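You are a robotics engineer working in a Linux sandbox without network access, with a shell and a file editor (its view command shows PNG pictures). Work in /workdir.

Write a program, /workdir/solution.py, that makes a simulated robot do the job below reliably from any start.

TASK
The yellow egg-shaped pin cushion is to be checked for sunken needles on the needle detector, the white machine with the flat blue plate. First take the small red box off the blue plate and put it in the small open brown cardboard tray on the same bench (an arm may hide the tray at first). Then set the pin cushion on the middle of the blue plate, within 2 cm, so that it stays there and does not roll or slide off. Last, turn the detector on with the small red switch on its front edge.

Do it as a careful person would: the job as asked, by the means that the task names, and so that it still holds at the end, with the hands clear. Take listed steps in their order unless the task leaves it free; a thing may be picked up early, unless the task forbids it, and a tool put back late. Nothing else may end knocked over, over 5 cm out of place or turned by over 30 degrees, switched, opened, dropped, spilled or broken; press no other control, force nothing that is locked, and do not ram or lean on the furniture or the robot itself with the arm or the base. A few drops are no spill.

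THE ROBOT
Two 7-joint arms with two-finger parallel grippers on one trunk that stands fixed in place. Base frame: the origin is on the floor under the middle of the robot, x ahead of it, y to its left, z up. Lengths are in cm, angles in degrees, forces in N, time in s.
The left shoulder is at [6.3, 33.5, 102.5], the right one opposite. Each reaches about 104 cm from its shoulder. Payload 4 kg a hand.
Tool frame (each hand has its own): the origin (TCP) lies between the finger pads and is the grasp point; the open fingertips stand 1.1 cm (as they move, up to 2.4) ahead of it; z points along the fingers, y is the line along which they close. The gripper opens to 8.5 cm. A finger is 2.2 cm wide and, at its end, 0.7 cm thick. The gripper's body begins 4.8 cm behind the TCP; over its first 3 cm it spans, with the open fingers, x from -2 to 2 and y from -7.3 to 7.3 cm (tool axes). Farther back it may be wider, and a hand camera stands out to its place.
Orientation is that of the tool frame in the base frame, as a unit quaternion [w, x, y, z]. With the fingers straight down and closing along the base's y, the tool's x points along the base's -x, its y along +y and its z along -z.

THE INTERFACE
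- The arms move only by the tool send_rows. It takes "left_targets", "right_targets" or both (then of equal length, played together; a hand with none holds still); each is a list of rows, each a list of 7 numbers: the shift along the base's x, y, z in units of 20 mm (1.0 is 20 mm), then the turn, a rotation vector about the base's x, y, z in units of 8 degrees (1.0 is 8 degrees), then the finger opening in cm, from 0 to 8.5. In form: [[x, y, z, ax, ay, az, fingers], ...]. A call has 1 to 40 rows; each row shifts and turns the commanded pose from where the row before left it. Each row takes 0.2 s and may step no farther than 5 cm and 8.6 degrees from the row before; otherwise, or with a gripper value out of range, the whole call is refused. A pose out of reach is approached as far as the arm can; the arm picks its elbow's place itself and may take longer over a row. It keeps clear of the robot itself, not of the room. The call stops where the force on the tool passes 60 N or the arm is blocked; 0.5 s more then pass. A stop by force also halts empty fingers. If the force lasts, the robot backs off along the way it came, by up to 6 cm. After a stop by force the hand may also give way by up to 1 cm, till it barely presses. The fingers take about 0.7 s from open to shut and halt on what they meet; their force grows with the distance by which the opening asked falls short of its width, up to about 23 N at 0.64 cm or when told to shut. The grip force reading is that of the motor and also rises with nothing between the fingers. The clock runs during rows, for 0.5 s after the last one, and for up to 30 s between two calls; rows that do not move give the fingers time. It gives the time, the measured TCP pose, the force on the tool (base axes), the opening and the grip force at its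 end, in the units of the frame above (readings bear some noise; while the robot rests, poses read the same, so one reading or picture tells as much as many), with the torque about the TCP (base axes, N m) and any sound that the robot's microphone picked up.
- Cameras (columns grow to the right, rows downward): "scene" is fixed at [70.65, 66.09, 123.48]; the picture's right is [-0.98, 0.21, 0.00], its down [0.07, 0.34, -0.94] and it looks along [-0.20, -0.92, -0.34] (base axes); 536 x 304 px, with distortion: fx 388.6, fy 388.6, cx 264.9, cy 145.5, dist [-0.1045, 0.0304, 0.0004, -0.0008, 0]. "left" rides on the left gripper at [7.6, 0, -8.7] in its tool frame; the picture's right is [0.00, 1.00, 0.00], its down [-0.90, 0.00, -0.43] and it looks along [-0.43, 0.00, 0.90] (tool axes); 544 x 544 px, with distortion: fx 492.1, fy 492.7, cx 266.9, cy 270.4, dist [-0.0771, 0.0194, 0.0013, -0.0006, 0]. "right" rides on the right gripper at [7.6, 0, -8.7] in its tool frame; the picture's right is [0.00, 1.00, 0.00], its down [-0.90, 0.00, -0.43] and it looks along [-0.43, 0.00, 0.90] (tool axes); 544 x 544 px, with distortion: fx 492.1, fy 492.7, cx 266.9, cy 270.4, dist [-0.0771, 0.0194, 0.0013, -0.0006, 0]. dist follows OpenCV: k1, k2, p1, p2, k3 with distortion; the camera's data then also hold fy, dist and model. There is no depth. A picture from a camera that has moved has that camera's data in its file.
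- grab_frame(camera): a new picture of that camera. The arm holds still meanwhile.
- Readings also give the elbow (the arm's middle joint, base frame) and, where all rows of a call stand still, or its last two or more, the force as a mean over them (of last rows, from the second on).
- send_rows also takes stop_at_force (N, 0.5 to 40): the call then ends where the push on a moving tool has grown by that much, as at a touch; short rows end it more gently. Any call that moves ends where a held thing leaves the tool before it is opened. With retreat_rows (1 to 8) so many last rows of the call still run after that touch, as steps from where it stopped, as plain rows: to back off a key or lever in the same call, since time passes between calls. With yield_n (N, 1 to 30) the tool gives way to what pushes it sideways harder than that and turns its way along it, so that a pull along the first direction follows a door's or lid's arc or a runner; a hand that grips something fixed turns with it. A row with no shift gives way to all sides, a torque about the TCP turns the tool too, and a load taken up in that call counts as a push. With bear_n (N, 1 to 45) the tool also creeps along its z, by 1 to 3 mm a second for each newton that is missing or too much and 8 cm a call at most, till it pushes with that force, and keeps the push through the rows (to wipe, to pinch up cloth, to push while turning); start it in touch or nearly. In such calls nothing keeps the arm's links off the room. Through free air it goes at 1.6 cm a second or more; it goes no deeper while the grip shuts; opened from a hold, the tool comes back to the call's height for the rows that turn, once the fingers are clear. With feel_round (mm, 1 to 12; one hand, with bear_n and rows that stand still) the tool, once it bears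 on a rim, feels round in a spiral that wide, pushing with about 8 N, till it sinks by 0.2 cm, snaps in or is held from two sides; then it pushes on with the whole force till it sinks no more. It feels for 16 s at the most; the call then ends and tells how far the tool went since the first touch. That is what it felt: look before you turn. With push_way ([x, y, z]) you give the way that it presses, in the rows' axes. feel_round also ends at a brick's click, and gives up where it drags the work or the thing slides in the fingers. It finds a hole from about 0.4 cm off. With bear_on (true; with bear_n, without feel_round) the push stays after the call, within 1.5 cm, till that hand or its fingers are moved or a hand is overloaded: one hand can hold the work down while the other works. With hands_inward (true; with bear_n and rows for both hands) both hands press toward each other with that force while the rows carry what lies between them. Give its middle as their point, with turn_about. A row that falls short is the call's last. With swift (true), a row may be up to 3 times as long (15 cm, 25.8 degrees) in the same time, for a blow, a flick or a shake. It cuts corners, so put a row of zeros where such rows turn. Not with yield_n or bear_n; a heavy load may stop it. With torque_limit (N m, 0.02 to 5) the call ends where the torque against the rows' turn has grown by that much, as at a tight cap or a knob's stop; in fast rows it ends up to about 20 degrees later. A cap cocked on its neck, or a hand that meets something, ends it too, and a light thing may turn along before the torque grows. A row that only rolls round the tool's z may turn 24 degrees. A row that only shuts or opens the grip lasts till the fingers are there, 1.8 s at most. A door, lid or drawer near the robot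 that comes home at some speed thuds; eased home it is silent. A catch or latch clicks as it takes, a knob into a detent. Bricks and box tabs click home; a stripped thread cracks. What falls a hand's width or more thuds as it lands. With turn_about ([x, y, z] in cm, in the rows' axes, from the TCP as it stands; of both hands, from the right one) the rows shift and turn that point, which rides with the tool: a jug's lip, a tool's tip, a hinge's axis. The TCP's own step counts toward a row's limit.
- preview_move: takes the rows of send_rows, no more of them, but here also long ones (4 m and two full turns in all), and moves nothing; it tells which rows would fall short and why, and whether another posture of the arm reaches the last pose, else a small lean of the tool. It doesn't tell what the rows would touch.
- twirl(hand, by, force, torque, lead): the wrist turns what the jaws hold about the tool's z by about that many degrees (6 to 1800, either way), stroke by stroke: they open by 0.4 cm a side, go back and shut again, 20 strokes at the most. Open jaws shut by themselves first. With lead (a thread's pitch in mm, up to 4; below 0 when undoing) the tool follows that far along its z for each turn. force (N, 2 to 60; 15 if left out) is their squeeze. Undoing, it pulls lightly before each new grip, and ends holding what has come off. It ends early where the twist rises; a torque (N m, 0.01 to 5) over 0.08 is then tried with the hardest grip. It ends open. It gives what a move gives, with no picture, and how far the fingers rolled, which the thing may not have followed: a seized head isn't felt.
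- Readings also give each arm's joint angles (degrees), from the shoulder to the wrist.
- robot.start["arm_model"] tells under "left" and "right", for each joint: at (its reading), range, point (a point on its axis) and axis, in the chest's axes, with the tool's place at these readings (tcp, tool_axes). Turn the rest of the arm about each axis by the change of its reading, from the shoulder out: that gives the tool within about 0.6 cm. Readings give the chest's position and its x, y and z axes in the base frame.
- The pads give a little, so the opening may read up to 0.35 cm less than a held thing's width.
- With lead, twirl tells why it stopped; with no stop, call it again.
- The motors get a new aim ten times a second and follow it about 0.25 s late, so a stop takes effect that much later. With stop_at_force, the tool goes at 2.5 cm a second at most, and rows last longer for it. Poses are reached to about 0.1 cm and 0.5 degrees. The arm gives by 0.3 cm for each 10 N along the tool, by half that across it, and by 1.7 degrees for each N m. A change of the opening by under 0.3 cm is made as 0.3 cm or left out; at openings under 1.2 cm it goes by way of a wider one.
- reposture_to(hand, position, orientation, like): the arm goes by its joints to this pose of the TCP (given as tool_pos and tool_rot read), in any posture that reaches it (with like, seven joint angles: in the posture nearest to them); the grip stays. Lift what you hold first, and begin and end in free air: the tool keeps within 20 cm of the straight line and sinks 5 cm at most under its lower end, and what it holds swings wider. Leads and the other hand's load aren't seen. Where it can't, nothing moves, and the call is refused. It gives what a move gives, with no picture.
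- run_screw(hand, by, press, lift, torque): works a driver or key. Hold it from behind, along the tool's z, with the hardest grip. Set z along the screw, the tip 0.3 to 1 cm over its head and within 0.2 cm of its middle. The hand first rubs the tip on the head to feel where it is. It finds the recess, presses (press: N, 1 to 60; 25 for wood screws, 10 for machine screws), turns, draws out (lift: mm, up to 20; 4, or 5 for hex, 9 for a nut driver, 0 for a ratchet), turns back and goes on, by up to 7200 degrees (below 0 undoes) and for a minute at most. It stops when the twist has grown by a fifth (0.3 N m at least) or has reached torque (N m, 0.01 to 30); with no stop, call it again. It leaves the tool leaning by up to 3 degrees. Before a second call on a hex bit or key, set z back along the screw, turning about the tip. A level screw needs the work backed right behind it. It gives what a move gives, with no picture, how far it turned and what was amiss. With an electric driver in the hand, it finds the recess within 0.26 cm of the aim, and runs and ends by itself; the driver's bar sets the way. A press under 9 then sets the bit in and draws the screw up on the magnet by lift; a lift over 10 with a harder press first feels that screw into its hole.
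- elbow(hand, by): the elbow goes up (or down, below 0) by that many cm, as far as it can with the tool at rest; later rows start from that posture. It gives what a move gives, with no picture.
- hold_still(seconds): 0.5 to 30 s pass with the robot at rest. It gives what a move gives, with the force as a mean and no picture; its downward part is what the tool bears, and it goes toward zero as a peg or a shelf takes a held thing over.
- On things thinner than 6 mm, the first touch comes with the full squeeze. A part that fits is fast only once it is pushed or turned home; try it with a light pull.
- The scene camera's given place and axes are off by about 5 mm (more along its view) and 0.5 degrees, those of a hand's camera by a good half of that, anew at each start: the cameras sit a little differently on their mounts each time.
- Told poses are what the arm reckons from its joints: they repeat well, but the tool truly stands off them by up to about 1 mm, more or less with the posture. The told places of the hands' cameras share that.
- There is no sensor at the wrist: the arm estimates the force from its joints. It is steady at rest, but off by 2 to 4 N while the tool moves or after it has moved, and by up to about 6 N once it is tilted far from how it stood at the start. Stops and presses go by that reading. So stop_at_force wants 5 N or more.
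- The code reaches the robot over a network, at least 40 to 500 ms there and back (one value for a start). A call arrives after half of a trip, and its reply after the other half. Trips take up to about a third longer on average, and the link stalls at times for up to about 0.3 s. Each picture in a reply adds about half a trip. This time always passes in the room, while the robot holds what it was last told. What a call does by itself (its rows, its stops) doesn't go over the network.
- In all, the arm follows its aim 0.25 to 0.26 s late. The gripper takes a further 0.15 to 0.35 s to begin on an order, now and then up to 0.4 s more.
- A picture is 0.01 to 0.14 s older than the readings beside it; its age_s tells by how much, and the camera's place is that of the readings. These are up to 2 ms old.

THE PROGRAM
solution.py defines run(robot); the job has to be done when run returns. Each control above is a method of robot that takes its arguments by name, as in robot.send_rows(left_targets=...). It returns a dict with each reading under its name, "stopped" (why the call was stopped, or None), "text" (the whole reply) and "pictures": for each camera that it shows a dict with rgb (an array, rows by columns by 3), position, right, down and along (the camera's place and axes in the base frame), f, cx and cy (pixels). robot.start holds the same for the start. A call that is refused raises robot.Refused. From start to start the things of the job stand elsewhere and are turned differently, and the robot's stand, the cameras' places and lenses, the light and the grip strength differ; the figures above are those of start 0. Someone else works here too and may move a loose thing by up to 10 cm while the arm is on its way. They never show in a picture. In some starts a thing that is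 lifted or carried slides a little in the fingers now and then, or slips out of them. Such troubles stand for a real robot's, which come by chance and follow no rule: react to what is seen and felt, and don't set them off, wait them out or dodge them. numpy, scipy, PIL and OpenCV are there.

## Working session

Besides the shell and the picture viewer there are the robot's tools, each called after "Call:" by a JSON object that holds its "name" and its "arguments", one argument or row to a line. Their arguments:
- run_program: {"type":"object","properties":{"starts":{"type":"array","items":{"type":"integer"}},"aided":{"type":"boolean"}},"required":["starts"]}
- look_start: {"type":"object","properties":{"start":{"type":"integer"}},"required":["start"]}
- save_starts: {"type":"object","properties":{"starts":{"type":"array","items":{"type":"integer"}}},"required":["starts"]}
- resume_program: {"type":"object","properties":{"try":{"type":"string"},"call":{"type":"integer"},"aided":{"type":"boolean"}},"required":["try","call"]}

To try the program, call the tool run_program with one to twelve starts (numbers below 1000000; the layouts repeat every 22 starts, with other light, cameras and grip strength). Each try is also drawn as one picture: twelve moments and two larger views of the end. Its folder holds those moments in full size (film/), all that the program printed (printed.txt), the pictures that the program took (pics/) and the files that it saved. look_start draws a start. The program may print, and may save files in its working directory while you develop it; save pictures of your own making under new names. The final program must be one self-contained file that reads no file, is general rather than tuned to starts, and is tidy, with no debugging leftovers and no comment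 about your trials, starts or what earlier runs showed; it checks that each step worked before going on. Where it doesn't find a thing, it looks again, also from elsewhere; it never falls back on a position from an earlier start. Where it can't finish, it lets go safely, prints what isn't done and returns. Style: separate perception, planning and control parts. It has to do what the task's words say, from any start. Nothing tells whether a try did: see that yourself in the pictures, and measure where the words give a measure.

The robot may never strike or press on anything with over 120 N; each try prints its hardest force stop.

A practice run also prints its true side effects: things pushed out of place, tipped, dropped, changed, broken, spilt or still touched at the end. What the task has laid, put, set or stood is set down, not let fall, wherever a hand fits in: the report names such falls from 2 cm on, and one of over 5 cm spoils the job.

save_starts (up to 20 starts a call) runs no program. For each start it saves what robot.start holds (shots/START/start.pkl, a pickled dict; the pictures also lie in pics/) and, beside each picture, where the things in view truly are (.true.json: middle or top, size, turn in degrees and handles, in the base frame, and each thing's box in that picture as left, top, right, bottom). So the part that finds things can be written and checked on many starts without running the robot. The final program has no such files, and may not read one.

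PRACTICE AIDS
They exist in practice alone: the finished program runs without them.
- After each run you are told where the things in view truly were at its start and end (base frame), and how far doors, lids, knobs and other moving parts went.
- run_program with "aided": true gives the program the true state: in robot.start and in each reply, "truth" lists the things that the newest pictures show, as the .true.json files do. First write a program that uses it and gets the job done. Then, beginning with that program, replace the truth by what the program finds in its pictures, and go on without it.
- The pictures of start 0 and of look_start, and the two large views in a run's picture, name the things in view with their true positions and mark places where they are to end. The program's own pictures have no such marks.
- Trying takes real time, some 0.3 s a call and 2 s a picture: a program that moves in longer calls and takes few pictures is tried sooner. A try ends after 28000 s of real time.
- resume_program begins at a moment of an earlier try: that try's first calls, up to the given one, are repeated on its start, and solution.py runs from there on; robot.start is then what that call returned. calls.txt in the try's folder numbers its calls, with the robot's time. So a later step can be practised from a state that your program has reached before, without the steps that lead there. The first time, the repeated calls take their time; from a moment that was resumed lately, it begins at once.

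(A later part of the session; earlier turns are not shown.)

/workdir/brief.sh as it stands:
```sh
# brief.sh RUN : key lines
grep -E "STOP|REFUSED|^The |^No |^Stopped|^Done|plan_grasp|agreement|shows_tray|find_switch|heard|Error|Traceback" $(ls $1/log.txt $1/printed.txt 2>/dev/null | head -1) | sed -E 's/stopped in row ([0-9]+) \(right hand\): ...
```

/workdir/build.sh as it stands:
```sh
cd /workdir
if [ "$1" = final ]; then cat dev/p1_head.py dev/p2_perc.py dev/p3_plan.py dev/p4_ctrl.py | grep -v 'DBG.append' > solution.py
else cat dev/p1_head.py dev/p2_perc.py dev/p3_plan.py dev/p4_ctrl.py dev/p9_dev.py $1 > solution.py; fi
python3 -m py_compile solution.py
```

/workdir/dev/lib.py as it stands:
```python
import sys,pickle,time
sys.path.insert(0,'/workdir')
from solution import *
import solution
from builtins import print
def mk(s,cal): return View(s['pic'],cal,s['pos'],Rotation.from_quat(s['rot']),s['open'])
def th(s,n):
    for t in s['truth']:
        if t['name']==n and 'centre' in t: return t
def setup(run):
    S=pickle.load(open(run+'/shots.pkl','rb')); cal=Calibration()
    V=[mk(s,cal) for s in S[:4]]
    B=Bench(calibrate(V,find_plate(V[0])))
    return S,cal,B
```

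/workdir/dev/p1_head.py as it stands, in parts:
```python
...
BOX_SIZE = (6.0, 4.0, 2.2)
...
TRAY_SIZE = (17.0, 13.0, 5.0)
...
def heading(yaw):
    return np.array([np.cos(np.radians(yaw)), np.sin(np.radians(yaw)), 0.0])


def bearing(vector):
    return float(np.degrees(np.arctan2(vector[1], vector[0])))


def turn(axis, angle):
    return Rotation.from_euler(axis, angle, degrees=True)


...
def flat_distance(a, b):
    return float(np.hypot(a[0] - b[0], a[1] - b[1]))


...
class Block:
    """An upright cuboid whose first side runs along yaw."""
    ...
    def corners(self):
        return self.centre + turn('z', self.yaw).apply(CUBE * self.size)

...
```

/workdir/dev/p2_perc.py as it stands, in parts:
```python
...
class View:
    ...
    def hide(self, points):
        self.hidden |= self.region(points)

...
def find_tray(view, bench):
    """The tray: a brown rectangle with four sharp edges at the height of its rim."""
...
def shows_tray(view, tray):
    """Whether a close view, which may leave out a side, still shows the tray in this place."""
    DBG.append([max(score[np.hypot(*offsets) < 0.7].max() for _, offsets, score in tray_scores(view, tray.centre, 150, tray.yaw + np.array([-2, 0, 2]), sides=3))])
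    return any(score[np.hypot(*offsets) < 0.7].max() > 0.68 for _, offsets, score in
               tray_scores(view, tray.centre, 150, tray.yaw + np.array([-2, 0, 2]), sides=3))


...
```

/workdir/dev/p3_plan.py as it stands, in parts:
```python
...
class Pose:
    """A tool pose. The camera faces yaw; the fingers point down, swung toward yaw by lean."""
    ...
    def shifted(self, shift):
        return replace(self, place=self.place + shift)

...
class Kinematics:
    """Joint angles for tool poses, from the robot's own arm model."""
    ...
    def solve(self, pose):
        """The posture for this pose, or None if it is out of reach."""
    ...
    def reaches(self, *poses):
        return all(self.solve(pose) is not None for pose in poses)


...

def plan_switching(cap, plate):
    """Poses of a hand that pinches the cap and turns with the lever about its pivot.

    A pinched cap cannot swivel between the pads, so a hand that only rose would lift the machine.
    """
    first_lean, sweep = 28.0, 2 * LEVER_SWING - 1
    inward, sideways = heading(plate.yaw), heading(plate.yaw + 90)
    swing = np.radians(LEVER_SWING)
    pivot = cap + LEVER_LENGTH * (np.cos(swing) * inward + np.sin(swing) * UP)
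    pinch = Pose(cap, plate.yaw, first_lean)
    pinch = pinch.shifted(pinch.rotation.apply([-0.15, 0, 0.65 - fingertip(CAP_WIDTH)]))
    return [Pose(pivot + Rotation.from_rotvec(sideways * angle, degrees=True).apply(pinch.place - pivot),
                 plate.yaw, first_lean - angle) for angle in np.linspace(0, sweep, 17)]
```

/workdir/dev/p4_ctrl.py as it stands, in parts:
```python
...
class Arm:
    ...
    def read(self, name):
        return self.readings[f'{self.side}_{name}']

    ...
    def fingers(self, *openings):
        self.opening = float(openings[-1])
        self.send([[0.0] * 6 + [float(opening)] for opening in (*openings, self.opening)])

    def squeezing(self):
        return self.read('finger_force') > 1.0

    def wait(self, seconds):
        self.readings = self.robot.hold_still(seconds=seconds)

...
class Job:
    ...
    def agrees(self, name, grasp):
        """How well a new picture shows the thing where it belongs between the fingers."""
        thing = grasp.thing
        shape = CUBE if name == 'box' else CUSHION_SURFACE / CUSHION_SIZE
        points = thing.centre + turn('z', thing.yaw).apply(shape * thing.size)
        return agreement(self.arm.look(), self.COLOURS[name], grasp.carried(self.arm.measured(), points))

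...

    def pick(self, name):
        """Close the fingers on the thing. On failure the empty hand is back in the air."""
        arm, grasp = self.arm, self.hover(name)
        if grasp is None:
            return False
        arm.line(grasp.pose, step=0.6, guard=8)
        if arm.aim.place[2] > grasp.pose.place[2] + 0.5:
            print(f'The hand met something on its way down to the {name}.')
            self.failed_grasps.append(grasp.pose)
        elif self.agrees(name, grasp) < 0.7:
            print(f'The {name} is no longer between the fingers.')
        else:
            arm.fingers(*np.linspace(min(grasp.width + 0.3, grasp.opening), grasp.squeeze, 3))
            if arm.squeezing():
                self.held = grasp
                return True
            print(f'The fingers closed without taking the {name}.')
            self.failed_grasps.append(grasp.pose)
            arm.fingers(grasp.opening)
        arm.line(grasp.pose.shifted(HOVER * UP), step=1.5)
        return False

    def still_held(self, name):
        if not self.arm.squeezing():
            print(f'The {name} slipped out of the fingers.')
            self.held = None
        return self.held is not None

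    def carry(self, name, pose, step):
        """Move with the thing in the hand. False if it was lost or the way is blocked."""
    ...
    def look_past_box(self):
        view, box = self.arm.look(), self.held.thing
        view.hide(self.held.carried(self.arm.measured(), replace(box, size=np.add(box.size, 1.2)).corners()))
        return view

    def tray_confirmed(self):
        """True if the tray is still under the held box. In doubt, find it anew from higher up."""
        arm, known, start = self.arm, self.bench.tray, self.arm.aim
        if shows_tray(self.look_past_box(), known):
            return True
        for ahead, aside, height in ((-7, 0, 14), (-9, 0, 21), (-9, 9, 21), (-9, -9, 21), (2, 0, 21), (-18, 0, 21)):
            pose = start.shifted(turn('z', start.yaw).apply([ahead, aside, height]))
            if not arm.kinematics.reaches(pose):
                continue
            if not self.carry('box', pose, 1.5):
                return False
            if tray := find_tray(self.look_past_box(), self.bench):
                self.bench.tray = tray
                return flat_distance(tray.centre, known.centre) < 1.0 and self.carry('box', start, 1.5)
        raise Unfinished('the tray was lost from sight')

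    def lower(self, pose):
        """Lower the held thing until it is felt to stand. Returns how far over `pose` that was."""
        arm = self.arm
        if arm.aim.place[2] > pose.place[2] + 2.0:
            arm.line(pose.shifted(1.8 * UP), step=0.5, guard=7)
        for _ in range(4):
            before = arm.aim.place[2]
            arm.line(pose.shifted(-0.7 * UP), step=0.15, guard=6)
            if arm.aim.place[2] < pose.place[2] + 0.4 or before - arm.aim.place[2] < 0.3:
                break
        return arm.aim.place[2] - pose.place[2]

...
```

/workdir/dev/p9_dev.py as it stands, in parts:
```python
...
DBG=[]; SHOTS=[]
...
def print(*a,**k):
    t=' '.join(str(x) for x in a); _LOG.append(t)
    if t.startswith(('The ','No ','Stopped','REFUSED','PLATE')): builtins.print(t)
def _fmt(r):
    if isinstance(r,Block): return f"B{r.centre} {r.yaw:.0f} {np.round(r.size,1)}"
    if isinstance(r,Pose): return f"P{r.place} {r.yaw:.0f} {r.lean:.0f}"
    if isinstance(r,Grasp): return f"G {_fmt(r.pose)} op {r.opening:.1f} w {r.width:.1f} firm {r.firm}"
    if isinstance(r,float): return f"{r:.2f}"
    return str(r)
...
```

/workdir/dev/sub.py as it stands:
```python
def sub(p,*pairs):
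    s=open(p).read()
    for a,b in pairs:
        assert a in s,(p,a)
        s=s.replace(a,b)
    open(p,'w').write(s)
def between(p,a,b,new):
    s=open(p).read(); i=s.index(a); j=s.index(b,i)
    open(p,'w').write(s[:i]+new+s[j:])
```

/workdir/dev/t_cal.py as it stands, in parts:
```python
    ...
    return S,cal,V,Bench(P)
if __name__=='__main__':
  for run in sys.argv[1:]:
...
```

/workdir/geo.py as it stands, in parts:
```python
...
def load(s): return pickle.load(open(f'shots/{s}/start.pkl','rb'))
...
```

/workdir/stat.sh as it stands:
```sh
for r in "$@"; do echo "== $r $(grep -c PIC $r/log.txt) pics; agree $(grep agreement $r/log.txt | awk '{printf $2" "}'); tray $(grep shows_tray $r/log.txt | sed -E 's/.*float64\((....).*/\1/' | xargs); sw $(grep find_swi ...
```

Call:
{"name": "resume_program", "arguments": {
  "try": "010_start31",
  "call": 29,
  "aided": true
}}

```text
start 31: the program ran to its end; ended at 133 s after 35 calls; force stops 0; side effects: needle detector is still touched; hook box is still touched; picture: runs/013_start31/film.png
truly, at the start (base frame, cm): hook box middle [73.5, -45.0, 84.1], turned -90.0 degrees; bits tray top [61.5, -8.5, 78.5], turned -101.0 degrees; pin cushion middle [52.2, -23.6, 80.7], turned 91.0 degrees; needle detector plate top [73.5, -45.0, 83.0], turned -90.0 degrees; needle detector power switch middle [54.9, -55.0, 80.1], turned to -0.0 degrees (shut 0.0, open 50.0); bits tray middle [61.5, -8.5, 80.5], turned -101.0 degrees; empty spool middle [56.0, 8.0, 79.2], turned -90.0 degrees; jacket on a hanger middle [22.7, -77.1, 109.1], turned -92.0 degrees; ribbon winder zero key middle [70.7, -16.0, 81.0], slid to -0.0 (shut 0.0, open 0.4); work ticket middle [51.5, -33.0, 78.1],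 its own corners [[49.5, -29.2, 78.0], [48.5, -36.1, 78.0], [53.5, -36.8, 78.0], [54.5, -29.9, 78.0]], 100% lying open; blazer button middle [57.7, 15.8, 78.5], turned -60.0 degrees; button dish middle [56.0, 19.0, 78.6], turned -90.0 degrees; ribbon winder crank middle [81.8, -7.0, 90.5], turned to 0.0 degrees (shut 0.0, open 360.0); jacket on a hanger middle [14.6, -77.2, 109.1], turned -89.0 degrees; take-up turntable middle [78.5, -16.0, 83.9], turned to 0.0 degrees (shut 0.0, open 360.0); ribbon winder middle [78.5, -7.0, 82.7], turned -90.0 degrees
truly, at the end (base frame, cm): hook box middle [75.2, -37.6, 84.1], turned -89.0 degrees; bits tray top [61.5, -8.5, 78.5], turned -101.0 degrees; pin cushion middle [52.2, -23.6, 80.7], turned 91.0 degrees; needle detector plate top [73.5, -45.0, 83.0], turned -90.0 degrees; needle detector middle [78.5, -45.0, 84.2], turned -90.0 degrees; take-up turntable middle [78.5, -16.0, 83.9], turned to 0.0 degrees (shut 0.0, open 360.0); ribbon winder zero key middle [70.7, -16.0, 81.0], slid to -0.0 (shut 0.0, open 0.4); ribbon winder middle [78.5, -7.0, 82.7], turned -90.0 degrees; ribbon winder crank middle [81.8, -7.0, 90.5], turned to 0.0 degrees (shut 0.0, open 360.0); needle detector cord middle [105.2, -27.7, 80.5]; bits tray middle [61.5, -8.5, 80.5], turned -101.0 degrees; needle detector plug middle [109.5, -25.0, 91.0], turned -90.0 degrees; bagged skirt middle [64.0, -74.0, 79.6], turned -87.0 degrees; sixth row fourth notion drawer middle [98.7, -38.7, 117.0], slid to 0.0 (shut 0.0, open 12.8); trouser pack middle [93.0, -74.0, 79.8], turned -92.0 degrees; sixth row third notion drawer middle [98.7, -24.9, 117.0], slid to 0.0 (shut 0.0, open 12.8)
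truly, parts that move: needle detector power switch turns from 0 (shut) to 50 (open) degrees: -0 at the start, -0 to -0 on the way, -0 at the end; ribbon winder zero key slides from 0 (shut) to 4 (open) mm: -0 at the start, -0 to -0 on the way, -0 at the end; ribbon winder crank turns from 0 (shut) to 360 (open) degrees: 0 at the start, 0 to 0 on the way, 0 at the end; take-up turntable turns from 0 (shut) to 360 (open) degrees: 0 at the start, 0 to 0 on the way, 0 at the end; sixth row fourth notion drawer slides from 0 (shut) to 128 (open) mm: 0 at the start, 0 to 0 on the way, 0 at the end; sixth row third notion drawer slides from 0 (shut) to 128 (open) mm: 0 at the start, 0 to 0 on the way, 0 at the end; sixth row fifth notion drawer slides from 0 (shut) to 128 (open) mm: 0 at the start, 0 to 0 on the way, 0 at the end
[{'name': 'hook box', 'centre': [75.3, -37.6, 84.1], 'size': [6.0, 4.0, 2.2], 'yaw': -89.0, 'tilt': 0, 'foot_top_z': [83.0, 85.2]}]
7.0>7.04@0.0 6.1>6.11@0.0 5.8>5.89@16.5 up 5.8>5.79@0.0 STOP [75.3, -37.6, 84.1] down 5.8>5.79@0.2
7.0>7.01@0.0 6.2>6.21@0.1 5.9>5.92@0.1 5.6>5.73@3.0 up 5.6>5.73@3.0 [75.2, -37.6, 86.0] down 5.6>5.73@3.1
7.0>7.01@0.1 6.3>6.27@0.0 6.0>6.02@0.1 5.7>5.7@3.9 up 5.7>5.7@3.4 [75.2, -37.7, 86.0] down 5.7>5.7@3.7
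7.0>7.07@0.1 6.1>6.14@0.0 5.8>5.76@0.3 5.5>5.63@9.7 up 5.5>5.7@5.8 [75.3, -37.6, 86.0] down 5.5>5.7@6.4
7.0>7.04@0.0 6.3>6.34@0.1 6.0>6.05@0.1 5.7>5.73@0.4 5.4>5.63@13.1 up 5.4>5.63@13.2 [75.2, -37.6, 86.0] down 5.4>5.63@13.5
```

```bash
cd /workdir && cat > solution.py <<'EOF'
import numpy as np, cv2
def run(robot):
    def f(o,n=6):
        r=robot.send_rows(right_targets=[[0.0]*6+[o]]*n)
        heard=[x for x in r['text'].split('\n') if 'heard' in x]
        return f"{o}>{r['right_opening']}@{r['right_finger_force']}"+(' HEARD' if heard else '')+(' STOP' if r['stopped'] else '')
    def w():
        im=robot.grab_frame(camera='right')['pictures']['right']['rgb'].astype(float)
        l=np.log(cv2.GaussianBlur(im,(0,0),0.7)+4)
        red=(l[...,0]-l[...,1]>0.5)
        ys=np.where(red[:,272])[0]
        y0=ys.min()
        return f"w {red[y0+18:y0+30].sum()/12:.1f} h {ys.max()-y0} y0 {y0}"
    print(w())
    for t in (6.2,5.9,6.6,6.1,5.8,6.6,6.0,5.7,6.6,6.2,5.9,5.6,6.6,6.1,5.8,5.5,5.2,4.9,6.6):
        s=f(t)
        print(s,w())
EOF
```

```text
(no output)
```

Call:
{"name": "resume_program", "arguments": {
  "try": "010_start31",
  "call": 29
}}

```text
start 31: the program ran to its end; ended at 136 s after 39 calls; force stops 0; side effects: hook box broken; picture: runs/014_start31/film.png
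truly, at the start (base frame, cm): hook box middle [73.5, -45.0, 84.1], turned -90.0 degrees; bits tray top [61.5, -8.5, 78.5], turned -101.0 degrees; pin cushion middle [52.2, -23.6, 80.7], turned 91.0 degrees; needle detector plate top [73.5, -45.0, 83.0], turned -90.0 degrees; needle detector power switch middle [54.9, -55.0, 80.1], turned to -0.0 degrees (shut 0.0, open 50.0); bits tray middle [61.5, -8.5, 80.5], turned -101.0 degrees; empty spool middle [56.0, 8.0, 79.2], turned -90.0 degrees; jacket on a hanger middle [22.7, -77.1, 109.1], turned -92.0 degrees; ribbon winder zero key middle [70.7, -16.0, 81.0], slid to -0.0 (shut 0.0, open 0.4); work ticket middle [51.5, -33.0, 78.1], its own corners [[49.5, -29.2, 78.0], [48.5, -36.1, 78.0], [53.5, -36.8, 78.0], [54.5, -29.9, 78.0]], 100% lying open; blazer button middle [57.7, 15.8, 78.5], turned -60.0 degrees; button dish middle [56.0, 19.0, 78.6], turned -90.0 degrees; ribbon winder crank middle [81.8, -7.0, 90.5], turned to 0.0 degrees (shut 0.0, open 360.0); jacket on a hanger middle [14.6, -77.2, 109.1], turned -89.0 degrees; take-up turntable middle [78.5, -16.0, 83.9], turned to 0.0 degrees (shut 0.0, open 360.0); ribbon winder middle [78.5, -7.0, 82.7], turned -90.0 degrees
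truly, at the end (base frame, cm): hook box middle [75.3, -37.7, 84.1], turned -89.0 degrees; bits tray top [61.5, -8.5, 78.5], turned -101.0 degrees; pin cushion middle [52.2, -23.6, 80.7], turned 91.0 degrees; needle detector plate top [73.5, -45.0, 83.0], turned -90.0 degrees; needle detector middle [78.5, -45.0, 84.2], turned -90.0 degrees; take-up turntable middle [78.5, -16.0, 83.9], turned to 0.0 degrees (shut 0.0, open 360.0); ribbon winder zero key middle [70.7, -16.0, 81.0], slid to -0.0 (shut 0.0, open 0.4); ribbon winder middle [78.5, -7.0, 82.7], turned -90.0 degrees; ribbon winder crank middle [81.8, -7.0, 90.5], turned to 0.0 degrees (shut 0.0, open 360.0); needle detector cord middle [105.2, -27.7, 80.5]; bits tray middle [61.5, -8.5, 80.5], turned -101.0 degrees; needle detector plug middle [109.5, -25.0, 91.0], turned -90.0 degrees; bagged skirt middle [64.0, -74.0, 79.6], turned -87.0 degrees; sixth row fourth notion drawer middle [98.7, -38.7, 117.0], slid to 0.0 (shut 0.0, open 12.8); trouser pack middle [93.0, -74.0, 79.8], turned -92.0 degrees; sixth row third notion drawer middle [98.7, -24.9, 117.0], slid to 0.0 (shut 0.0, open 12.8)
truly, parts that move: needle detector power switch turns from 0 (shut) to 50 (open) degrees: -0 at the start, -0 to -0 on the way, -0 at the end; ribbon winder zero key slides from 0 (shut) to 4 (open) mm: -0 at the start, -0 to -0 on the way, -0 at the end; ribbon winder crank turns from 0 (shut) to 360 (open) degrees: 0 at the start, 0 to 0 on the way, 0 at the end; take-up turntable turns from 0 (shut) to 360 (open) degrees: 0 at the start, 0 to 0 on the way, 0 at the end; sixth row fourth notion drawer slides from 0 (shut) to 128 (open) mm: 0 at the start, 0 to 0 on the way, 0 at the end; sixth row third notion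 drawer slides from 0 (shut) to 128 (open) mm: 0 at the start, 0 to 0 on the way, 0 at the end
w 267.1 h 181 y0 280
6.2>6.24@0.0 w 257.9 h 181 y0 280
5.9>5.95@1.8 w 252.1 h 179 y0 281
6.6>6.69@0.1 w 261.8 h 180 y0 280
6.1>6.14@0.0 w 255.9 h 180 y0 280
5.8>6.08@0.0 STOP w 244.2 h 180 y0 279
6.6>6.69@0.0 w 252.3 h 181 y0 279
6.0>6.08@0.1 w 243.5 h 180 y0 280
5.7>5.76@0.0 w 243.8 h 180 y0 279
6.6>6.66@0.1 w 251.5 h 181 y0 279
6.2>6.24@0.0 w 246.8 h 180 y0 280
5.9>5.95@0.0 w 244.5 h 181 y0 279
5.6>5.7@1.1 w 241.6 h 180 y0 279
6.6>6.59@0.1 w 250.5 h 180 y0 279
6.1>6.08@0.1 w 243.6 h 179 y0 280
5.8>5.79@0.0 w 243.2 h 180 y0 279
5.5>5.7@6.0 w 241.5 h 180 y0 279
5.2>5.6@21.4 w 235.2 h 179 y0 279
4.9>5.38@22.6 HEARD w 224.5 h 179 y0 278
6.6>6.66@0.2 w 241.6 h 180 y0 279
```

```bash
cd /workdir && cat dev/t_tray.py; cat dev/t_plan.py | head -60; bash stat.sh runs/010* | cut -c1-200
```

```text
from lib import *
for run,idx in (('runs/006_start8',(13,14,15,17)),('runs/006_start0',(9,))):
    S,cal,B=setup(run)
    for i in idx:
        s=S[i];v=mk(s,cal);t=th(s,'bits tray');b=th(s,'hook box')
        v.hide(Block(np.array(b['centre'])+[0,-.2,.2],b['yaw'],np.add(BOX_SIZE,1.2)).corners())
        T=Block(np.array(t['centre'])+[0,-.3,.2],t['yaw'],TRAY_SIZE)
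        shows_tray(v,T);print(i,b['centre'],DBG[-1])
        for d in (1.5,2.5,4,7,10):
            o=[]
            for a in range(0,360,30):
                shows_tray(v,replace(T,centre=T.centre+d*heading(a)));o.append(DBG[-1][0])
            print('  ',d,np.array(o))
from lib import *
from builtins import print
st=pickle.load(open('shots/0/start.pkl','rb'));K=Kinematics(st,'right')
B=Bench(plate_block([73,-40,83,0]));B.tray=Block(np.array([58,-2,80.5]),90,TRAY_SIZE);B.winder=Block(np.array([78.5,-2,80.9]),90,(28,16,5.8))
B.box=Block(np.array([58,-2,79.4]),90,BOX_SIZE)
for (x,y,yaw) in ((60,-18,0),(63,-20.3,0),(63,-21,0),(63,-21.5,0),(63,-22,0),(63,-22.5,0),(63,-22.3,20),(63,-21.8,45),(63,-21.5,90),(60,-14.1,0),(66.5,-15,80),(75,-20,0),(80,-21,90),(52.7,-32,90),(68,-20,60)):
    B.cushion=Block(np.array([x,y,80.75]),yaw,CUSHION_SIZE);t=time.time()
    g=plan_grasp('cushion',B,K,0,[])
    if not g: print(x,y,yaw,None,time.time()-t);continue
    print(x,y,yaw,solution._fmt(g),'shift',g.thing.centre-B.cushion.centre,'gap %.2f'%g.clearance(g.pose,B.obstacles('cushion'),78),'->',solution._fmt(plan_release('cushion',g,B,K)),'%.1fs'%(time.time()-t))
== runs/010_start10 22 pics; agree 0.92 0.97 ; tray 0.93; sw False 0.11, 0.96 True 0.09, 1.07 ; left 0 click 1
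== runs/010_start11 22 pics; agree 0.94 0.99 ; tray 1.02; sw False 0.14, 1.15 True 0.28, 0.88 ; left 0 click 1
== runs/010_start22 10 pics; agree 0.93 ; tray 0.66; sw  ; left 0 click 0
== runs/010_start23 22 pics; agree 0.94 0.98 ; tray 0.92; sw False 0.06, 1.07 True 0.21, 0.94 ; left 0 click 1
== runs/010_start24 27 pics; agree 0.00 0.90 0.97 ; tray 0.0); sw False 0.12, 1.00 True 0.15, 1.06 ; left 0 click 1
== runs/010_start25 22 pics; agree 0.92 0.98 ; tray 0.87; sw False 0.07, 1.02 True 0.09, 1.10 ; left 0 click 1
== runs/010_start26 33 pics; agree 0.00 0.93 0.92 0.93 0.97 ; tray 1.13; sw False 0.13, 1.11 True 0.21, 0.95 ; left 1 click 1
== runs/010_start30 22 pics; agree 0.93 0.98 ; tray 0.96; sw False 0.05, 1.00 True 0.11, 1.06 ; left 0 click 1
== runs/010_start31 28 pics; agree 0.92 0.97 0.98 ; tray 0.82; sw False 0.07, 1.04 True 0.16, 1.01 ; left 1 click 1
== runs/010_start9 22 pics; agree 0.93 0.98 ; tray 0.72; sw False 0.12, 1.16 True 0.23, 0.96 ; left 0 click 1
```

```bash
cd /workdir && bash build.sh && cat > dev/t_tray2.py <<'EOF'
from lib import *
import re,glob,os
from builtins import print
from multiprocessing import Pool
def one(run):
    out=[]
    L=open(run+'/log.txt' if os.path.exists(run+'/log.txt') else run+'/printed.txt').read().split('\n')
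    idx=[int(re.search(r'PIC(\d+)',L[i-1]).group(1)) for i,l in enumerate(L) if 'shows_tray' in l]
    S,cal,B=setup(run)
    for i in idx[:1]:
        s=S[i];v=mk(s,cal);t=th(s,'bits tray');b=th(s,'hook box')
        if not t or not b: continue
        v.hide(Block(np.array(b['centre']),b['yaw'],np.add(BOX_SIZE,1.2)).corners())
        T=Block(np.array(t['centre']),t['yaw'],TRAY_SIZE)
        shows_tray(v,T);true=DBG[-1][0]
        mx=[]
        for d in (1.5,2.5,4,6,8,10):
            o=[]
            for a in range(0,360,30):
                shows_tray(v,replace(T,centre=T.centre+d*heading(a)));o.append(DBG[-1][0])
            mx.append(max(o))
        out.append(f"{run} {true:.2f} {np.array(mx)}")
    return out
if __name__=='__main__':
    with Pool(4) as p:
        for o in p.map(one,sorted(glob.glob('runs/007*')+glob.glob('runs/010*'))): print(*o)
EOF
nproc; time PYTHONPATH=dev OMP_NUM_THREADS=1 python3 dev/t_tray2.py
```

```text
2Traceback (most recent call last):
  File "/workdir/dev/t_tray2.py", line 1, in <module>
    from lib import *
  File "/workdir/dev/lib.py", line 3, in <module>
    from solution import *
  File "/workdir/solution.py", line 10, in <module>
    import cv2
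ModuleNotFoundError: No module named 'cv2'

real	0m0.058s
user	0m0.033s
sys	0m0.019s
```

```bash
cd /workdir && echo $PYTHONPATH; sed -i 's/Pool(4)/Pool(2)/' dev/t_tray2.py; time OMP_NUM_THREADS=1 python3 dev/t_tray2.py
```

```text
runs/007_start1 0.67 [0.6  0.56 0.52 0.22 0.19 0.17]
runs/007_start2 1.01 [0.97 0.67 0.63 0.32 0.36 0.21]
runs/007_start3 1.00 [0.91 0.97 0.42 0.43 0.45 0.3 ]
runs/007_start4 1.00 [0.91 0.85 0.34 0.42 0.36 0.3 ]
runs/007_start5 0.89 [0.65 0.49 0.44 0.36 0.23 0.02]
runs/007_start6 0.82 [0.83 0.68 0.33 0.38 0.37 0.22]
runs/007_start7 0.93 [0.78 0.78 0.31 0.32 0.34 0.26]
runs/007_start8 0.83 [0.74 0.62 0.69 0.24 0.07 0.  ]
runs/010_start10 0.94 [0.92 0.53 0.6  0.42 0.53 0.  ]
runs/010_start11 1.00 [0.87 0.77 0.54 0.6  0.36 0.27]
runs/010_start22 0.88 [0.89 0.89 0.66 0.34 0.27 0.24]
runs/010_start23 0.90 [0.91 0.68 0.82 0.39 0.   0.  ]
runs/010_start24 0.00 [0.43 0.36 0.33 0.   0.   0.  ]
runs/010_start25 0.76 [0.73 0.82 0.39 0.7  0.27 0.  ]
runs/010_start26 1.13 [0.97 0.92 0.33 0.49 0.32 0.  ]
runs/010_start30 0.97 [0.83 0.77 0.36 0.54 0.27 0.16]
runs/010_start31 0.85 [0.69 0.7  0.66 0.22 0.13 0.04]
runs/010_start9 0.81 [0.74 0.78 0.51 0.41 0.17 0.07]
real	0m37.539s
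user	0m49.096s
sys	0m1.077s
```

```bash
cd /workdir && python3 - <<'EOF'
import sys; sys.path.insert(0,'dev')
from sub import *
p='dev/p4_ctrl.py'
sub(p,("""    def pick(self, name):
""","""    def close_on(self, name, grasp):
        \"\"\"Close the fingers; on the box, which a hard grip would crush, only until it is felt.\"\"\"
        arm = self.arm
        if name == 'cushion':
            arm.fingers(*np.linspace(min(grasp.width + 0.3, grasp.opening), grasp.squeeze, 3))
            return arm.squeezing()
        for opening in np.linspace(grasp.width + 0.18, grasp.squeeze, 4):
            arm.fingers(opening)
            arm.wait(1.0)
            if arm.read('finger_force') > 2.5:
                return True
        return False

    def pick(self, name):
"""),
("""        else:
            arm.fingers(*np.linspace(min(grasp.width + 0.3, grasp.opening), grasp.squeeze, 3))
            if arm.squeezing():
                self.held = grasp
                return True
            print(""","""        elif self.close_on(name, grasp):
            self.held = grasp
            return True
        else:
            print("""),
("""        if not self.arm.squeezing():
            print(f'The {name} slipped""","""        \"\"\"By the grip force; the box is gripped so lightly that a look has to confirm its loss.\"\"\"
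        if not (self.arm.squeezing() or name == 'box' and self.agrees(name, self.held) > 0.6):
            print(f'The {name} slipped"""))
between(p,"    def tray_confirmed(self):","    def lower(self, pose):",'''    def tray_confirmed(self):
        """False if the tray is no longer under the held box. In doubt, look from higher up."""
        arm, known, start = self.arm, self.bench.tray, self.arm.aim
        if shows_tray(self.look_past_box(), known):
            return True
        for pose in tray_lookouts(start, arm.kinematics):
            if not self.carry('box', pose, 1.5):
                return False
            if tray := find_tray(self.look_past_box(), self.bench):
                self.bench.tray = tray
                break
        return flat_distance(self.bench.tray.centre, known.centre) < 1.0 and self.carry('box', start, 1.5)

''')
sub('dev/p3_plan.py',("def plan_switching(cap, plate):",'''def tray_lookouts(start, kinematics):
    """Poses from which a hand that holds the box over the tray sees all of the tray past it."""
    outward = bearing(start.place - kinematics.shoulder)
    for shift in ((-7, 0, 14), (-9, 0, 21), (-9, 9, 21), (-9, -9, 21), (2, 0, 21), (-18, 0, 21)):
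        for yaw in np.linspace(start.yaw, outward, 4):
            pose = replace(start, yaw=yaw).shifted(turn('z', yaw).apply(shift))
            if kinematics.reaches(pose):
                yield pose
                break


def plan_switching(cap, plate):'''))
EOF
bash build.sh && cat > dev/t3.py <<'EOF'
from lib import *
from builtins import print
import glob
print(glob.glob('shots/*')[:30])
st=pickle.load(open('shots/0/start.pkl','rb'));K=Kinematics(st,'right')
print(K.low,K.high)
for P in (Pose(np.array([55.85,-.29,88.56]),-78,16),Pose(np.array([61,-8.5,88.56]),-12,16),Pose(np.array([55.85,5,88.56]),100,16)):
    print(K.solve(P))
    for p in tray_lookouts(P,K): print('  ',solution._fmt(p),K.solve(p))
EOF
python3 dev/t3.py
```

```text
['shots/3', 'shots/8', 'shots/5', 'shots/9', 'shots/2', 'shots/11', 'shots/6', 'shots/7', 'shots/0', 'shots/10', 'shots/4', 'shots/1']
[-163. -114. -163.   14. -163. -105. -163.] [169. 120. 169. 139. 169. 111. 169.]
[  50.25   53.41   24.21   56.43   -4.51   79.03 -111.09]
   P[ 50.57   4.3  102.56] -41 16 [ 61.08  39.56  28.19  58.17  -1.76  82.94 -79.87]
   P[ 49.06   5.61 109.56] -41 16 [ 60.4   39.26  26.73  45.03  -0.76  96.12 -80.57]
   P[ 47.49   9.31 109.56] -4 16 [ 66.4   33.87  30.15  55.55  -4.8   82.99 -46.11]
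   P[ 43.15  -1.18 109.56] -41 16 [ 72.86  26.    37.97  70.14   0.07  85.76 -79.22]
   P[ 57.36  -1.6  109.56] -41 16 [ 48.66  40.74  26.2   42.1   -1.73  94.59 -70.24]
   P[ 42.26  11.51 109.56] -41 16 [ 68.15  40.93  25.66  41.64  -0.48 100.13 -89.3 ]
[ 46.13  41.66  29.58  82.99 -13.11  46.84 -29.39]
   P[ 54.15  -7.04 102.56] -12 16 [ 58.22  28.12  38.05  80.41  -8.04  63.94 -34.79]
   P[ 52.2   -6.63 109.56] -12 16 [ 61.19  24.51  40.32  72.9   -6.16  74.99 -36.36]
   P[ 54.07   2.17 109.56] -12 16 [ 56.78  34.1   30.15  55.16  -5.2   82.87 -44.63]
   P[ 50.33 -15.43 109.56] -12 16 [ 68.64  17.58  56.15  85.54  -7.64  70.13 -25.89]
   P[ 62.96  -8.92 109.56] -12 16 [ 40.98  35.39  29.54  52.74  -8.7   81.42 -30.  ]
   P[ 43.39  -4.76 109.56] -12 16 [ 83.3   18.45  53.04  83.83  -3.5   73.36 -44.53]
[ 42.59  48.16  26.29  68.43 -38.16  67.12  90.46]
   P[ 57.07  -1.89 102.56] 100 16 [ 36.4   39.41  28.68  58.59 -33.82  85.4   89.09]
   P[ 57.41  -3.86 109.56] 100 16 [ 32.33  38.31  27.84  47.08 -33.08  96.76  85.82]
   P[ 48.55  -5.43 109.56] 100 16 [ 46.62  25.6   38.93  71.01 -31.76  88.63  90.24]
   P[ 62.97  -5.55 109.56] 79 16 [ 27.93  41.48  26.28  40.71 -32.21  94.19  66.27]
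   P[ 55.5    6.97 109.56] 100 16 [ 38.88  44.4   24.66  34.59 -33.07  98.62  72.23]
   P[ 58.98 -12.73 109.56] 100 16 [ 24.57  36.52  29.09  50.64 -32.92  98.05  95.65]
```

Call:
{"name": "run_program", "arguments": {
  "starts": [31,22,23,26],
  "aided": true
}}

```text
start 31: the program ran to its end; ended at 416 s after 153 calls; force stops 0; side effects: yellow lid was dropped, not set down; pin cushion was let fall 9 cm into its place; picture: runs/015_start31/film.png
truly, at the start (base frame, cm): hook box middle [73.5, -45.0, 84.1], turned -90.0 degrees; bits tray top [61.5, -8.5, 78.5], turned -101.0 degrees; pin cushion middle [52.2, -23.6, 80.7], turned 91.0 degrees; needle detector plate top [73.5, -45.0, 83.0], turned -90.0 degrees; needle detector power switch middle [54.9, -55.0, 80.1], turned to -0.0 degrees (shut 0.0, open 50.0); bits tray middle [61.5, -8.5, 80.5], turned -101.0 degrees; empty spool middle [56.0, 8.0, 79.2], turned -90.0 degrees; jacket on a hanger middle [22.7, -77.1, 109.1], turned -92.0 degrees; ribbon winder zero key middle [70.7, -16.0, 81.0], slid to -0.0 (shut 0.0, open 0.4); work ticket middle [51.5, -33.0, 78.1], its own corners [[49.5, -29.2, 78.0], [48.5, -36.1, 78.0], [53.5, -36.8, 78.0], [54.5, -29.9, 78.0]], 100% lying open; blazer button middle [57.7, 15.8, 78.5], turned -60.0 degrees; button dish middle [56.0, 19.0, 78.6], turned -90.0 degrees; ribbon winder crank middle [81.8, -7.0, 90.5], turned to 0.0 degrees (shut 0.0, open 360.0); jacket on a hanger middle [14.6, -77.2, 109.1], turned -89.0 degrees; take-up turntable middle [78.5, -16.0, 83.9], turned to 0.0 degrees (shut 0.0, open 360.0); ribbon winder middle [78.5, -7.0, 82.7], turned -90.0 degrees
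truly, at the end (base frame, cm): hook box middle [61.8, -8.2, 79.4], turned -103.0 degrees; bits tray top [61.9, -7.8, 78.5], turned -102.0 degrees; pin cushion middle [74.3, -44.1, 86.3], turned -149.0 degrees; needle detector plate top [73.5, -45.0, 83.0], turned -90.0 degrees; needle detector power switch middle [54.9, -55.0, 81.5], turned to 48.7 degrees (shut 0.0, open 50.0); needle detector middle [78.5, -45.0, 84.2], turned -90.0 degrees; sixth row fourth notion drawer middle [98.7, -38.7, 117.0], slid to 0.0 (shut 0.0, open 12.8); sixth row fifth notion drawer middle [98.7, -52.5, 117.0], slid to 0.0 (shut 0.0, open 12.8); fifth row fourth notion drawer middle [98.7, -38.7, 126.3], slid to 0.0 (shut 0.0, open 12.8); fifth row fifth notion drawer middle [98.7, -52.5, 126.3], slid to 0.0 (shut 0.0, open 12.8); sixth row third notion drawer middle [98.7, -24.9, 117.0], slid to 0.0 (shut 0.0, open 12.8); sixth row sixth notion drawer middle [98.7, -66.3, 117.0], slid to 0.0 (shut 0.0, open 12.8); work ticket middle [51.5, -33.0, 78.1], its own corners [[49.5, -29.2, 78.0], [48.5, -36.1, 78.0], [53.5, -36.8, 78.0], [54.5, -29.9, 78.0]], 100% lying open; take-up turntable middle [78.5, -16.0, 83.9], turned to 0.0 degrees (shut 0.0, open 360.0); fifth row third notion drawer middle [98.7, -24.9, 126.3], slid to 0.0 (shut 0.0, open 12.8); ribbon winder zero key middle [70.7, -16.0, 81.0], slid to -0.0 (shut 0.0, open 0.4)
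truly, parts that move: needle detector power switch turns from 0 (shut) to 50 (open) degrees: -0 at the start, -0 to 48.7 on the way, 48.7 at the end; ribbon winder zero key slides from 0 (shut) to 4 (open) mm: -0 at the start, -0 to -0 on the way, -0 at the end; ribbon winder crank turns from 0 (shut) to 360 (open) degrees: 0 at the start, 0 to 0 on the way, 0 at the end; take-up turntable turns from 0 (shut) to 360 (open) degrees: 0 at the start, 0 to 0 on the way, 0 at the end; sixth row fourth notion drawer slides from 0 (shut) to 128 (open) mm: 0 at the start, 0 to 0 on the way, 0 at the end; sixth row fifth notion drawer slides from 0 (shut) to 128 (open) mm: 0 at the start, 0 to 0 on the way, 0 at the end; sixth row third notion drawer slides from 0 (shut) to 128 (open) mm: 0 at the start, 0 to 0 on the way, 0 at the end; fifth row fourth notion drawer slides from 0 (shut) to 128 (open) mm: 0 at the start, 0 to 0 on the way, 0 at the end
The cushion slipped out of the fingers.
The cushion slipped out of the fingers.

start 22: the program ran to its end; ended at 339 s after 118 calls; force stops 0; side effects: none; picture: runs/015_start22/film.png
truly, at the start (base frame, cm): hook box middle [73.5, -40.0, 84.1], turned -90.0 degrees; bits tray top [56.3, -0.6, 78.5], turned -170.0 degrees; pin cushion middle [61.9, -15.9, 80.7], turned 5.0 degrees; needle detector plate top [73.5, -40.0, 83.0], turned -90.0 degrees; needle detector power switch middle [54.9, -50.0, 80.1], turned to -0.0 degrees (shut 0.0, open 50.0); bits tray middle [56.3, -0.6, 80.5], turned -170.0 degrees; ribbon winder zero key middle [70.7, -11.0, 81.0], slid to -0.0 (shut 0.0, open 0.4); ribbon winder crank middle [81.8, -2.0, 90.5], turned to 0.0 degrees (shut 0.0, open 360.0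); empty spool middle [56.0, 13.0, 79.2], turned -90.0 degrees; jacket on a hanger middle [22.6, -72.1, 109.1], turned -92.0 degrees; work ticket middle [51.5, -28.0, 78.1], its own corners [[49.5, -24.2, 78.0], [48.5, -31.1, 78.0], [53.5, -31.8, 78.0], [54.5, -24.9, 78.0]], 100% lying open; take-up turntable middle [78.5, -11.0, 83.9], turned to 0.0 degrees (shut 0.0, open 360.0); ribbon winder middle [78.5, -2.0, 82.7], turned -90.0 degrees; bagged skirt middle [64.0, -69.0, 79.6], turned -87.0 degrees; shirt button middle [54.3, 20.8, 78.5], turned -43.0 degrees; blazer button middle [57.7, 20.8, 78.5], turned -60.0 degrees
truly, at the end (base frame, cm): hook box middle [55.9, -0.8, 79.4], turned -168.0 degrees; bits tray top [56.3, -0.6, 78.5], turned -170.0 degrees; pin cushion middle [73.5, -39.9, 85.8], turned -61.0 degrees; needle detector plate top [73.5, -40.0, 83.0], turned -90.0 degrees; needle detector power switch middle [54.9, -50.0, 81.5], turned to 48.5 degrees (shut 0.0, open 50.0); needle detector middle [78.5, -40.0, 84.2], turned -90.0 degrees; sixth row fourth notion drawer middle [98.7, -33.7, 117.0], slid to 0.0 (shut 0.0, open 12.8); sixth row fifth notion drawer middle [98.7, -47.5, 117.0], slid to 0.0 (shut 0.0, open 12.8); fifth row fourth notion drawer middle [98.7, -33.7, 126.3], slid to 0.0 (shut 0.0, open 12.8); fifth row fifth notion drawer middle [98.7, -47.5, 126.3], slid to 0.0 (shut 0.0, open 12.8); sixth row third notion drawer middle [98.7, -19.9, 117.0], slid to 0.0 (shut 0.0, open 12.8); work ticket middle [51.5, -28.0, 78.1], its own corners [[49.5, -24.2, 78.0], [48.5, -31.1, 78.0], [53.5, -31.8, 78.0], [54.5, -24.9, 78.0]], 100% lying open; sixth row sixth notion drawer middle [98.7, -61.3, 117.0], slid to 0.0 (shut 0.0, open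 12.8); take-up turntable middle [78.5, -11.0, 83.9], turned to 0.0 degrees (shut 0.0, open 360.0); ribbon winder zero key middle [70.7, -11.0, 81.0], slid to -0.0 (shut 0.0, open 0.4); fifth row third notion drawer middle [98.7, -19.9, 126.3], slid to 0.0 (shut 0.0, open 12.8)
truly, parts that move: needle detector power switch turns from 0 (shut) to 50 (open) degrees: -0 at the start, -0 to 48.5 on the way, 48.5 at the end; ribbon winder zero key slides from 0 (shut) to 4 (open) mm: -0 at the start, -0 to -0 on the way, -0 at the end; ribbon winder crank turns from 0 (shut) to 360 (open) degrees: 0 at the start, 0 to 0 on the way, 0 at the end; take-up turntable turns from 0 (shut) to 360 (open) degrees: 0 at the start, 0 to 0 on the way, 0 at the end; sixth row fourth notion drawer slides from 0 (shut) to 128 (open) mm: 0 at the start, 0 to 0 on the way, 0 at the end; sixth row fifth notion drawer slides from 0 (shut) to 128 (open) mm: 0 at the start, 0 to 0 on the way, 0 at the end; sixth row third notion drawer slides from 0 (shut) to 128 (open) mm: 0 at the start, 0 to 0 on the way, 0 at the end; fifth row fourth notion drawer slides from 0 (shut) to 128 (open) mm: 0 at the start, 0 to 0 on the way, 0 at the end
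The box slipped out of the fingers.
The cushion slipped out of the fingers.
The cushion slipped out of the fingers.

start 23: the program ran to its end; ended at 203 s after 75 calls; force stops 0; side effects: none; picture: runs/015_start23/film.png
truly, at the start (base frame, cm): hook box middle [73.5, -40.0, 84.1], turned -90.0 degrees; bits tray top [60.8, -1.1, 78.5], turned -83.0 degrees; pin cushion middle [55.5, -17.6, 80.7], turned 84.0 degrees; needle detector plate top [73.5, -40.0, 83.0], turned -90.0 degrees; needle detector power switch middle [54.9, -50.0, 80.1], turned to -0.0 degrees (shut 0.0, open 50.0); jacket on a hanger middle [22.7, -72.1, 109.1], turned -92.0 degrees; jacket on a hanger middle [14.6, -72.2, 109.1], turned -89.0 degrees; skirt on a hanger middle [8.6, -72.1, 112.9], turned -90.0 degrees; empty spool middle [56.0, 13.0, 79.2], turned -90.0 degrees; bits tray middle [60.8, -1.1, 80.5], turned -83.0 degrees; skirt on a hanger middle [2.7, -72.0, 112.9], turned -88.0 degrees; shirt button middle [54.3, 20.8, 78.5], turned -43.0 degrees; blazer button middle [57.7, 20.8, 78.5], turned -60.0 degrees; shirt button middle [54.3, 24.0, 78.5], turned -86.0 degrees; button dish middle [56.0, 24.0, 78.6], turned -90.0 degrees; work ticket middle [51.5, -28.0, 78.1], its own corners [[49.5, -24.2, 78.0], [48.5, -31.1, 78.0], [53.5, -31.8, 78.0], [54.5, -24.9, 78.0]], 100% lying open
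truly, at the end (base frame, cm): hook box middle [60.7, -0.8, 79.4], turned -84.0 degrees; bits tray top [60.8, -1.1, 78.5], turned -83.0 degrees; pin cushion middle [73.6, -39.9, 85.7], turned 85.0 degrees; needle detector plate top [73.5, -40.0, 83.0], turned -90.0 degrees; needle detector power switch middle [54.9, -50.0, 81.5], turned to 49.3 degrees (shut 0.0, open 50.0); needle detector middle [78.5, -40.0, 84.2], turned -90.0 degrees; sixth row fourth notion drawer middle [98.7, -33.7, 117.0], slid to 0.0 (shut 0.0, open 12.8); sixth row fifth notion drawer middle [98.7, -47.5, 117.0], slid to 0.0 (shut 0.0, open 12.8); fifth row fourth notion drawer middle [98.7, -33.7, 126.3], slid to 0.0 (shut 0.0, open 12.8); fifth row fifth notion drawer middle [98.7, -47.5, 126.3], slid to 0.0 (shut 0.0, open 12.8); sixth row third notion drawer middle [98.7, -19.9, 117.0], slid to 0.0 (shut 0.0, open 12.8); work ticket middle [51.5, -28.0, 78.1], its own corners [[49.5, -24.2, 78.0], [48.5, -31.1, 78.0], [53.5, -31.8, 78.0], [54.5, -24.9, 78.0]], 100% lying open; sixth row sixth notion drawer middle [98.7, -61.3, 117.0], slid to 0.0 (shut 0.0, open 12.8); take-up turntable middle [78.5, -11.0, 83.9], turned to 0.0 degrees (shut 0.0, open 360.0); ribbon winder zero key middle [70.7, -11.0, 81.0], slid to -0.0 (shut 0.0, open 0.4); fifth row third notion drawer middle [98.7, -19.9, 126.3], slid to 0.0 (shut 0.0, open 12.8)
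truly, parts that move: needle detector power switch turns from 0 (shut) to 50 (open) degrees: -0 at the start, -0 to 49.3 on the way, 49.3 at the end; ribbon winder zero key slides from 0 (shut) to 4 (open) mm: -0 at the start, -0 to -0 on the way, -0 at the end; take-up turntable turns from 0 (shut) to 360 (open) degrees: 0 at the start, 0 to 0 on the way, 0 at the end; sixth row fourth notion drawer slides from 0 (shut) to 128 (open) mm: 0 at the start, 0 to 0 on the way, 0 at the end; sixth row fifth notion drawer slides from 0 (shut) to 128 (open) mm: 0 at the start, 0 to 0 on the way, 0 at the end; sixth row third notion drawer slides from 0 (shut) to 128 (open) mm: 0 at the start, 0 to 0 on the way, 0 at the end; ribbon winder crank turns from 0 (shut) to 360 (open) degrees: 0 at the start, 0 to 0 on the way, 0 at the end; fifth row fourth notion drawer slides from 0 (shut) to 128 (open) mm: 0 at the start, 0 to 0 on the way, 0 at the end

start 26: the program ran to its end; ended at 256 s after 88 calls; force stops 0; side effects: none; picture: runs/015_start26/film.png
truly, at the start (base frame, cm): hook box middle [73.5, -40.0, 84.1], turned -90.0 degrees; bits tray top [58.0, -2.0, 78.5], turned -90.0 degrees; pin cushion middle [63.9, -17.6, 80.7], turned -12.0 degrees; needle detector plate top [73.5, -40.0, 83.0], turned -90.0 degrees; needle detector power switch middle [54.9, -50.0, 80.1], turned to -0.0 degrees (shut 0.0, open 50.0); jacket on a hanger middle [22.7, -72.1, 109.1], turned -92.0 degrees; bits tray middle [58.0, -2.0, 80.5], turned -90.0 degrees; empty spool middle [56.0, 13.0, 79.2], turned -90.0 degrees; jacket on a hanger middle [14.6, -72.2, 109.1], turned -89.0 degrees; shirt button middle [54.3, 20.8, 78.5], turned -43.0 degrees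; work ticket middle [51.5, -28.0, 78.1], its own corners [[49.5, -24.2, 78.0], [48.5, -31.1, 78.0], [53.5, -31.8, 78.0], [54.5, -24.9, 78.0]], 100% lying open; blazer button middle [57.7, 20.8, 78.5], turned -60.0 degrees; shirt button middle [54.3, 24.0, 78.5], turned -86.0 degrees; skirt on a hanger middle [8.6, -72.1, 112.9], turned -90.0 degrees; button dish middle [56.0, 24.0, 78.6], turned -90.0 degrees; ribbon winder zero key middle [70.7, -11.0, 81.0], slid to -0.0 (shut 0.0, open 0.4)
truly, at the end (base frame, cm): hook box middle [58.4, -2.1, 79.4], turned -90.0 degrees; bits tray top [58.0, -2.0, 78.5], turned -90.0 degrees; pin cushion middle [73.6, -40.0, 85.7], turned -90.0 degrees; needle detector plate top [73.5, -40.0, 83.0], turned -90.0 degrees; needle detector power switch middle [54.9, -50.0, 81.5], turned to 48.4 degrees (shut 0.0, open 50.0); needle detector middle [78.5, -40.0, 84.2], turned -90.0 degrees; sixth row fourth notion drawer middle [98.7, -33.7, 117.0], slid to 0.0 (shut 0.0, open 12.8); sixth row fifth notion drawer middle [98.7, -47.5, 117.0], slid to 0.0 (shut 0.0, open 12.8); fifth row fourth notion drawer middle [98.7, -33.7, 126.3], slid to 0.0 (shut 0.0, open 12.8); fifth row fifth notion drawer middle [98.7, -47.5, 126.3], slid to 0.0 (shut 0.0, open 12.8); sixth row third notion drawer middle [98.7, -19.9, 117.0], slid to 0.0 (shut 0.0, open 12.8); work ticket middle [51.5, -28.0, 78.1], its own corners [[49.5, -24.2, 78.0], [48.5, -31.1, 78.0], [53.5, -31.8, 78.0], [54.5, -24.9, 78.0]], 100% lying open; sixth row sixth notion drawer middle [98.7, -61.3, 117.0], slid to 0.0 (shut 0.0, open 12.8); take-up turntable middle [78.5, -11.0, 83.9], turned to 0.0 degrees (shut 0.0, open 360.0); ribbon winder zero key middle [70.7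, -11.0, 81.0], slid to -0.0 (shut 0.0, open 0.4); fifth row third notion drawer middle [98.7, -19.9, 126.3], slid to 0.0 (shut 0.0, open 12.8)
truly, parts that move: needle detector power switch turns from 0 (shut) to 50 (open) degrees: -0 at the start, -0 to 48.4 on the way, 48.4 at the end; ribbon winder zero key slides from 0 (shut) to 4 (open) mm: -0 at the start, -0 to -0 on the way, -0 at the end; take-up turntable turns from 0 (shut) to 360 (open) degrees: 0 at the start, 0 to 0 on the way, 0 at the end; sixth row fourth notion drawer slides from 0 (shut) to 128 (open) mm: 0 at the start, 0 to 0 on the way, 0 at the end; sixth row fifth notion drawer slides from 0 (shut) to 128 (open) mm: 0 at the start, 0 to 0 on the way, 0 at the end; sixth row third notion drawer slides from 0 (shut) to 128 (open) mm: 0 at the start, 0 to 0 on the way, 0 at the end; fifth row fourth notion drawer slides from 0 (shut) to 128 (open) mm: 0 at the start, 0 to 0 on the way, 0 at the end; ribbon winder crank turns from 0 (shut) to 360 (open) degrees: 0 at the start, 0 to 0 on the way, 0 at the end
The box is no longer between the fingers.
```

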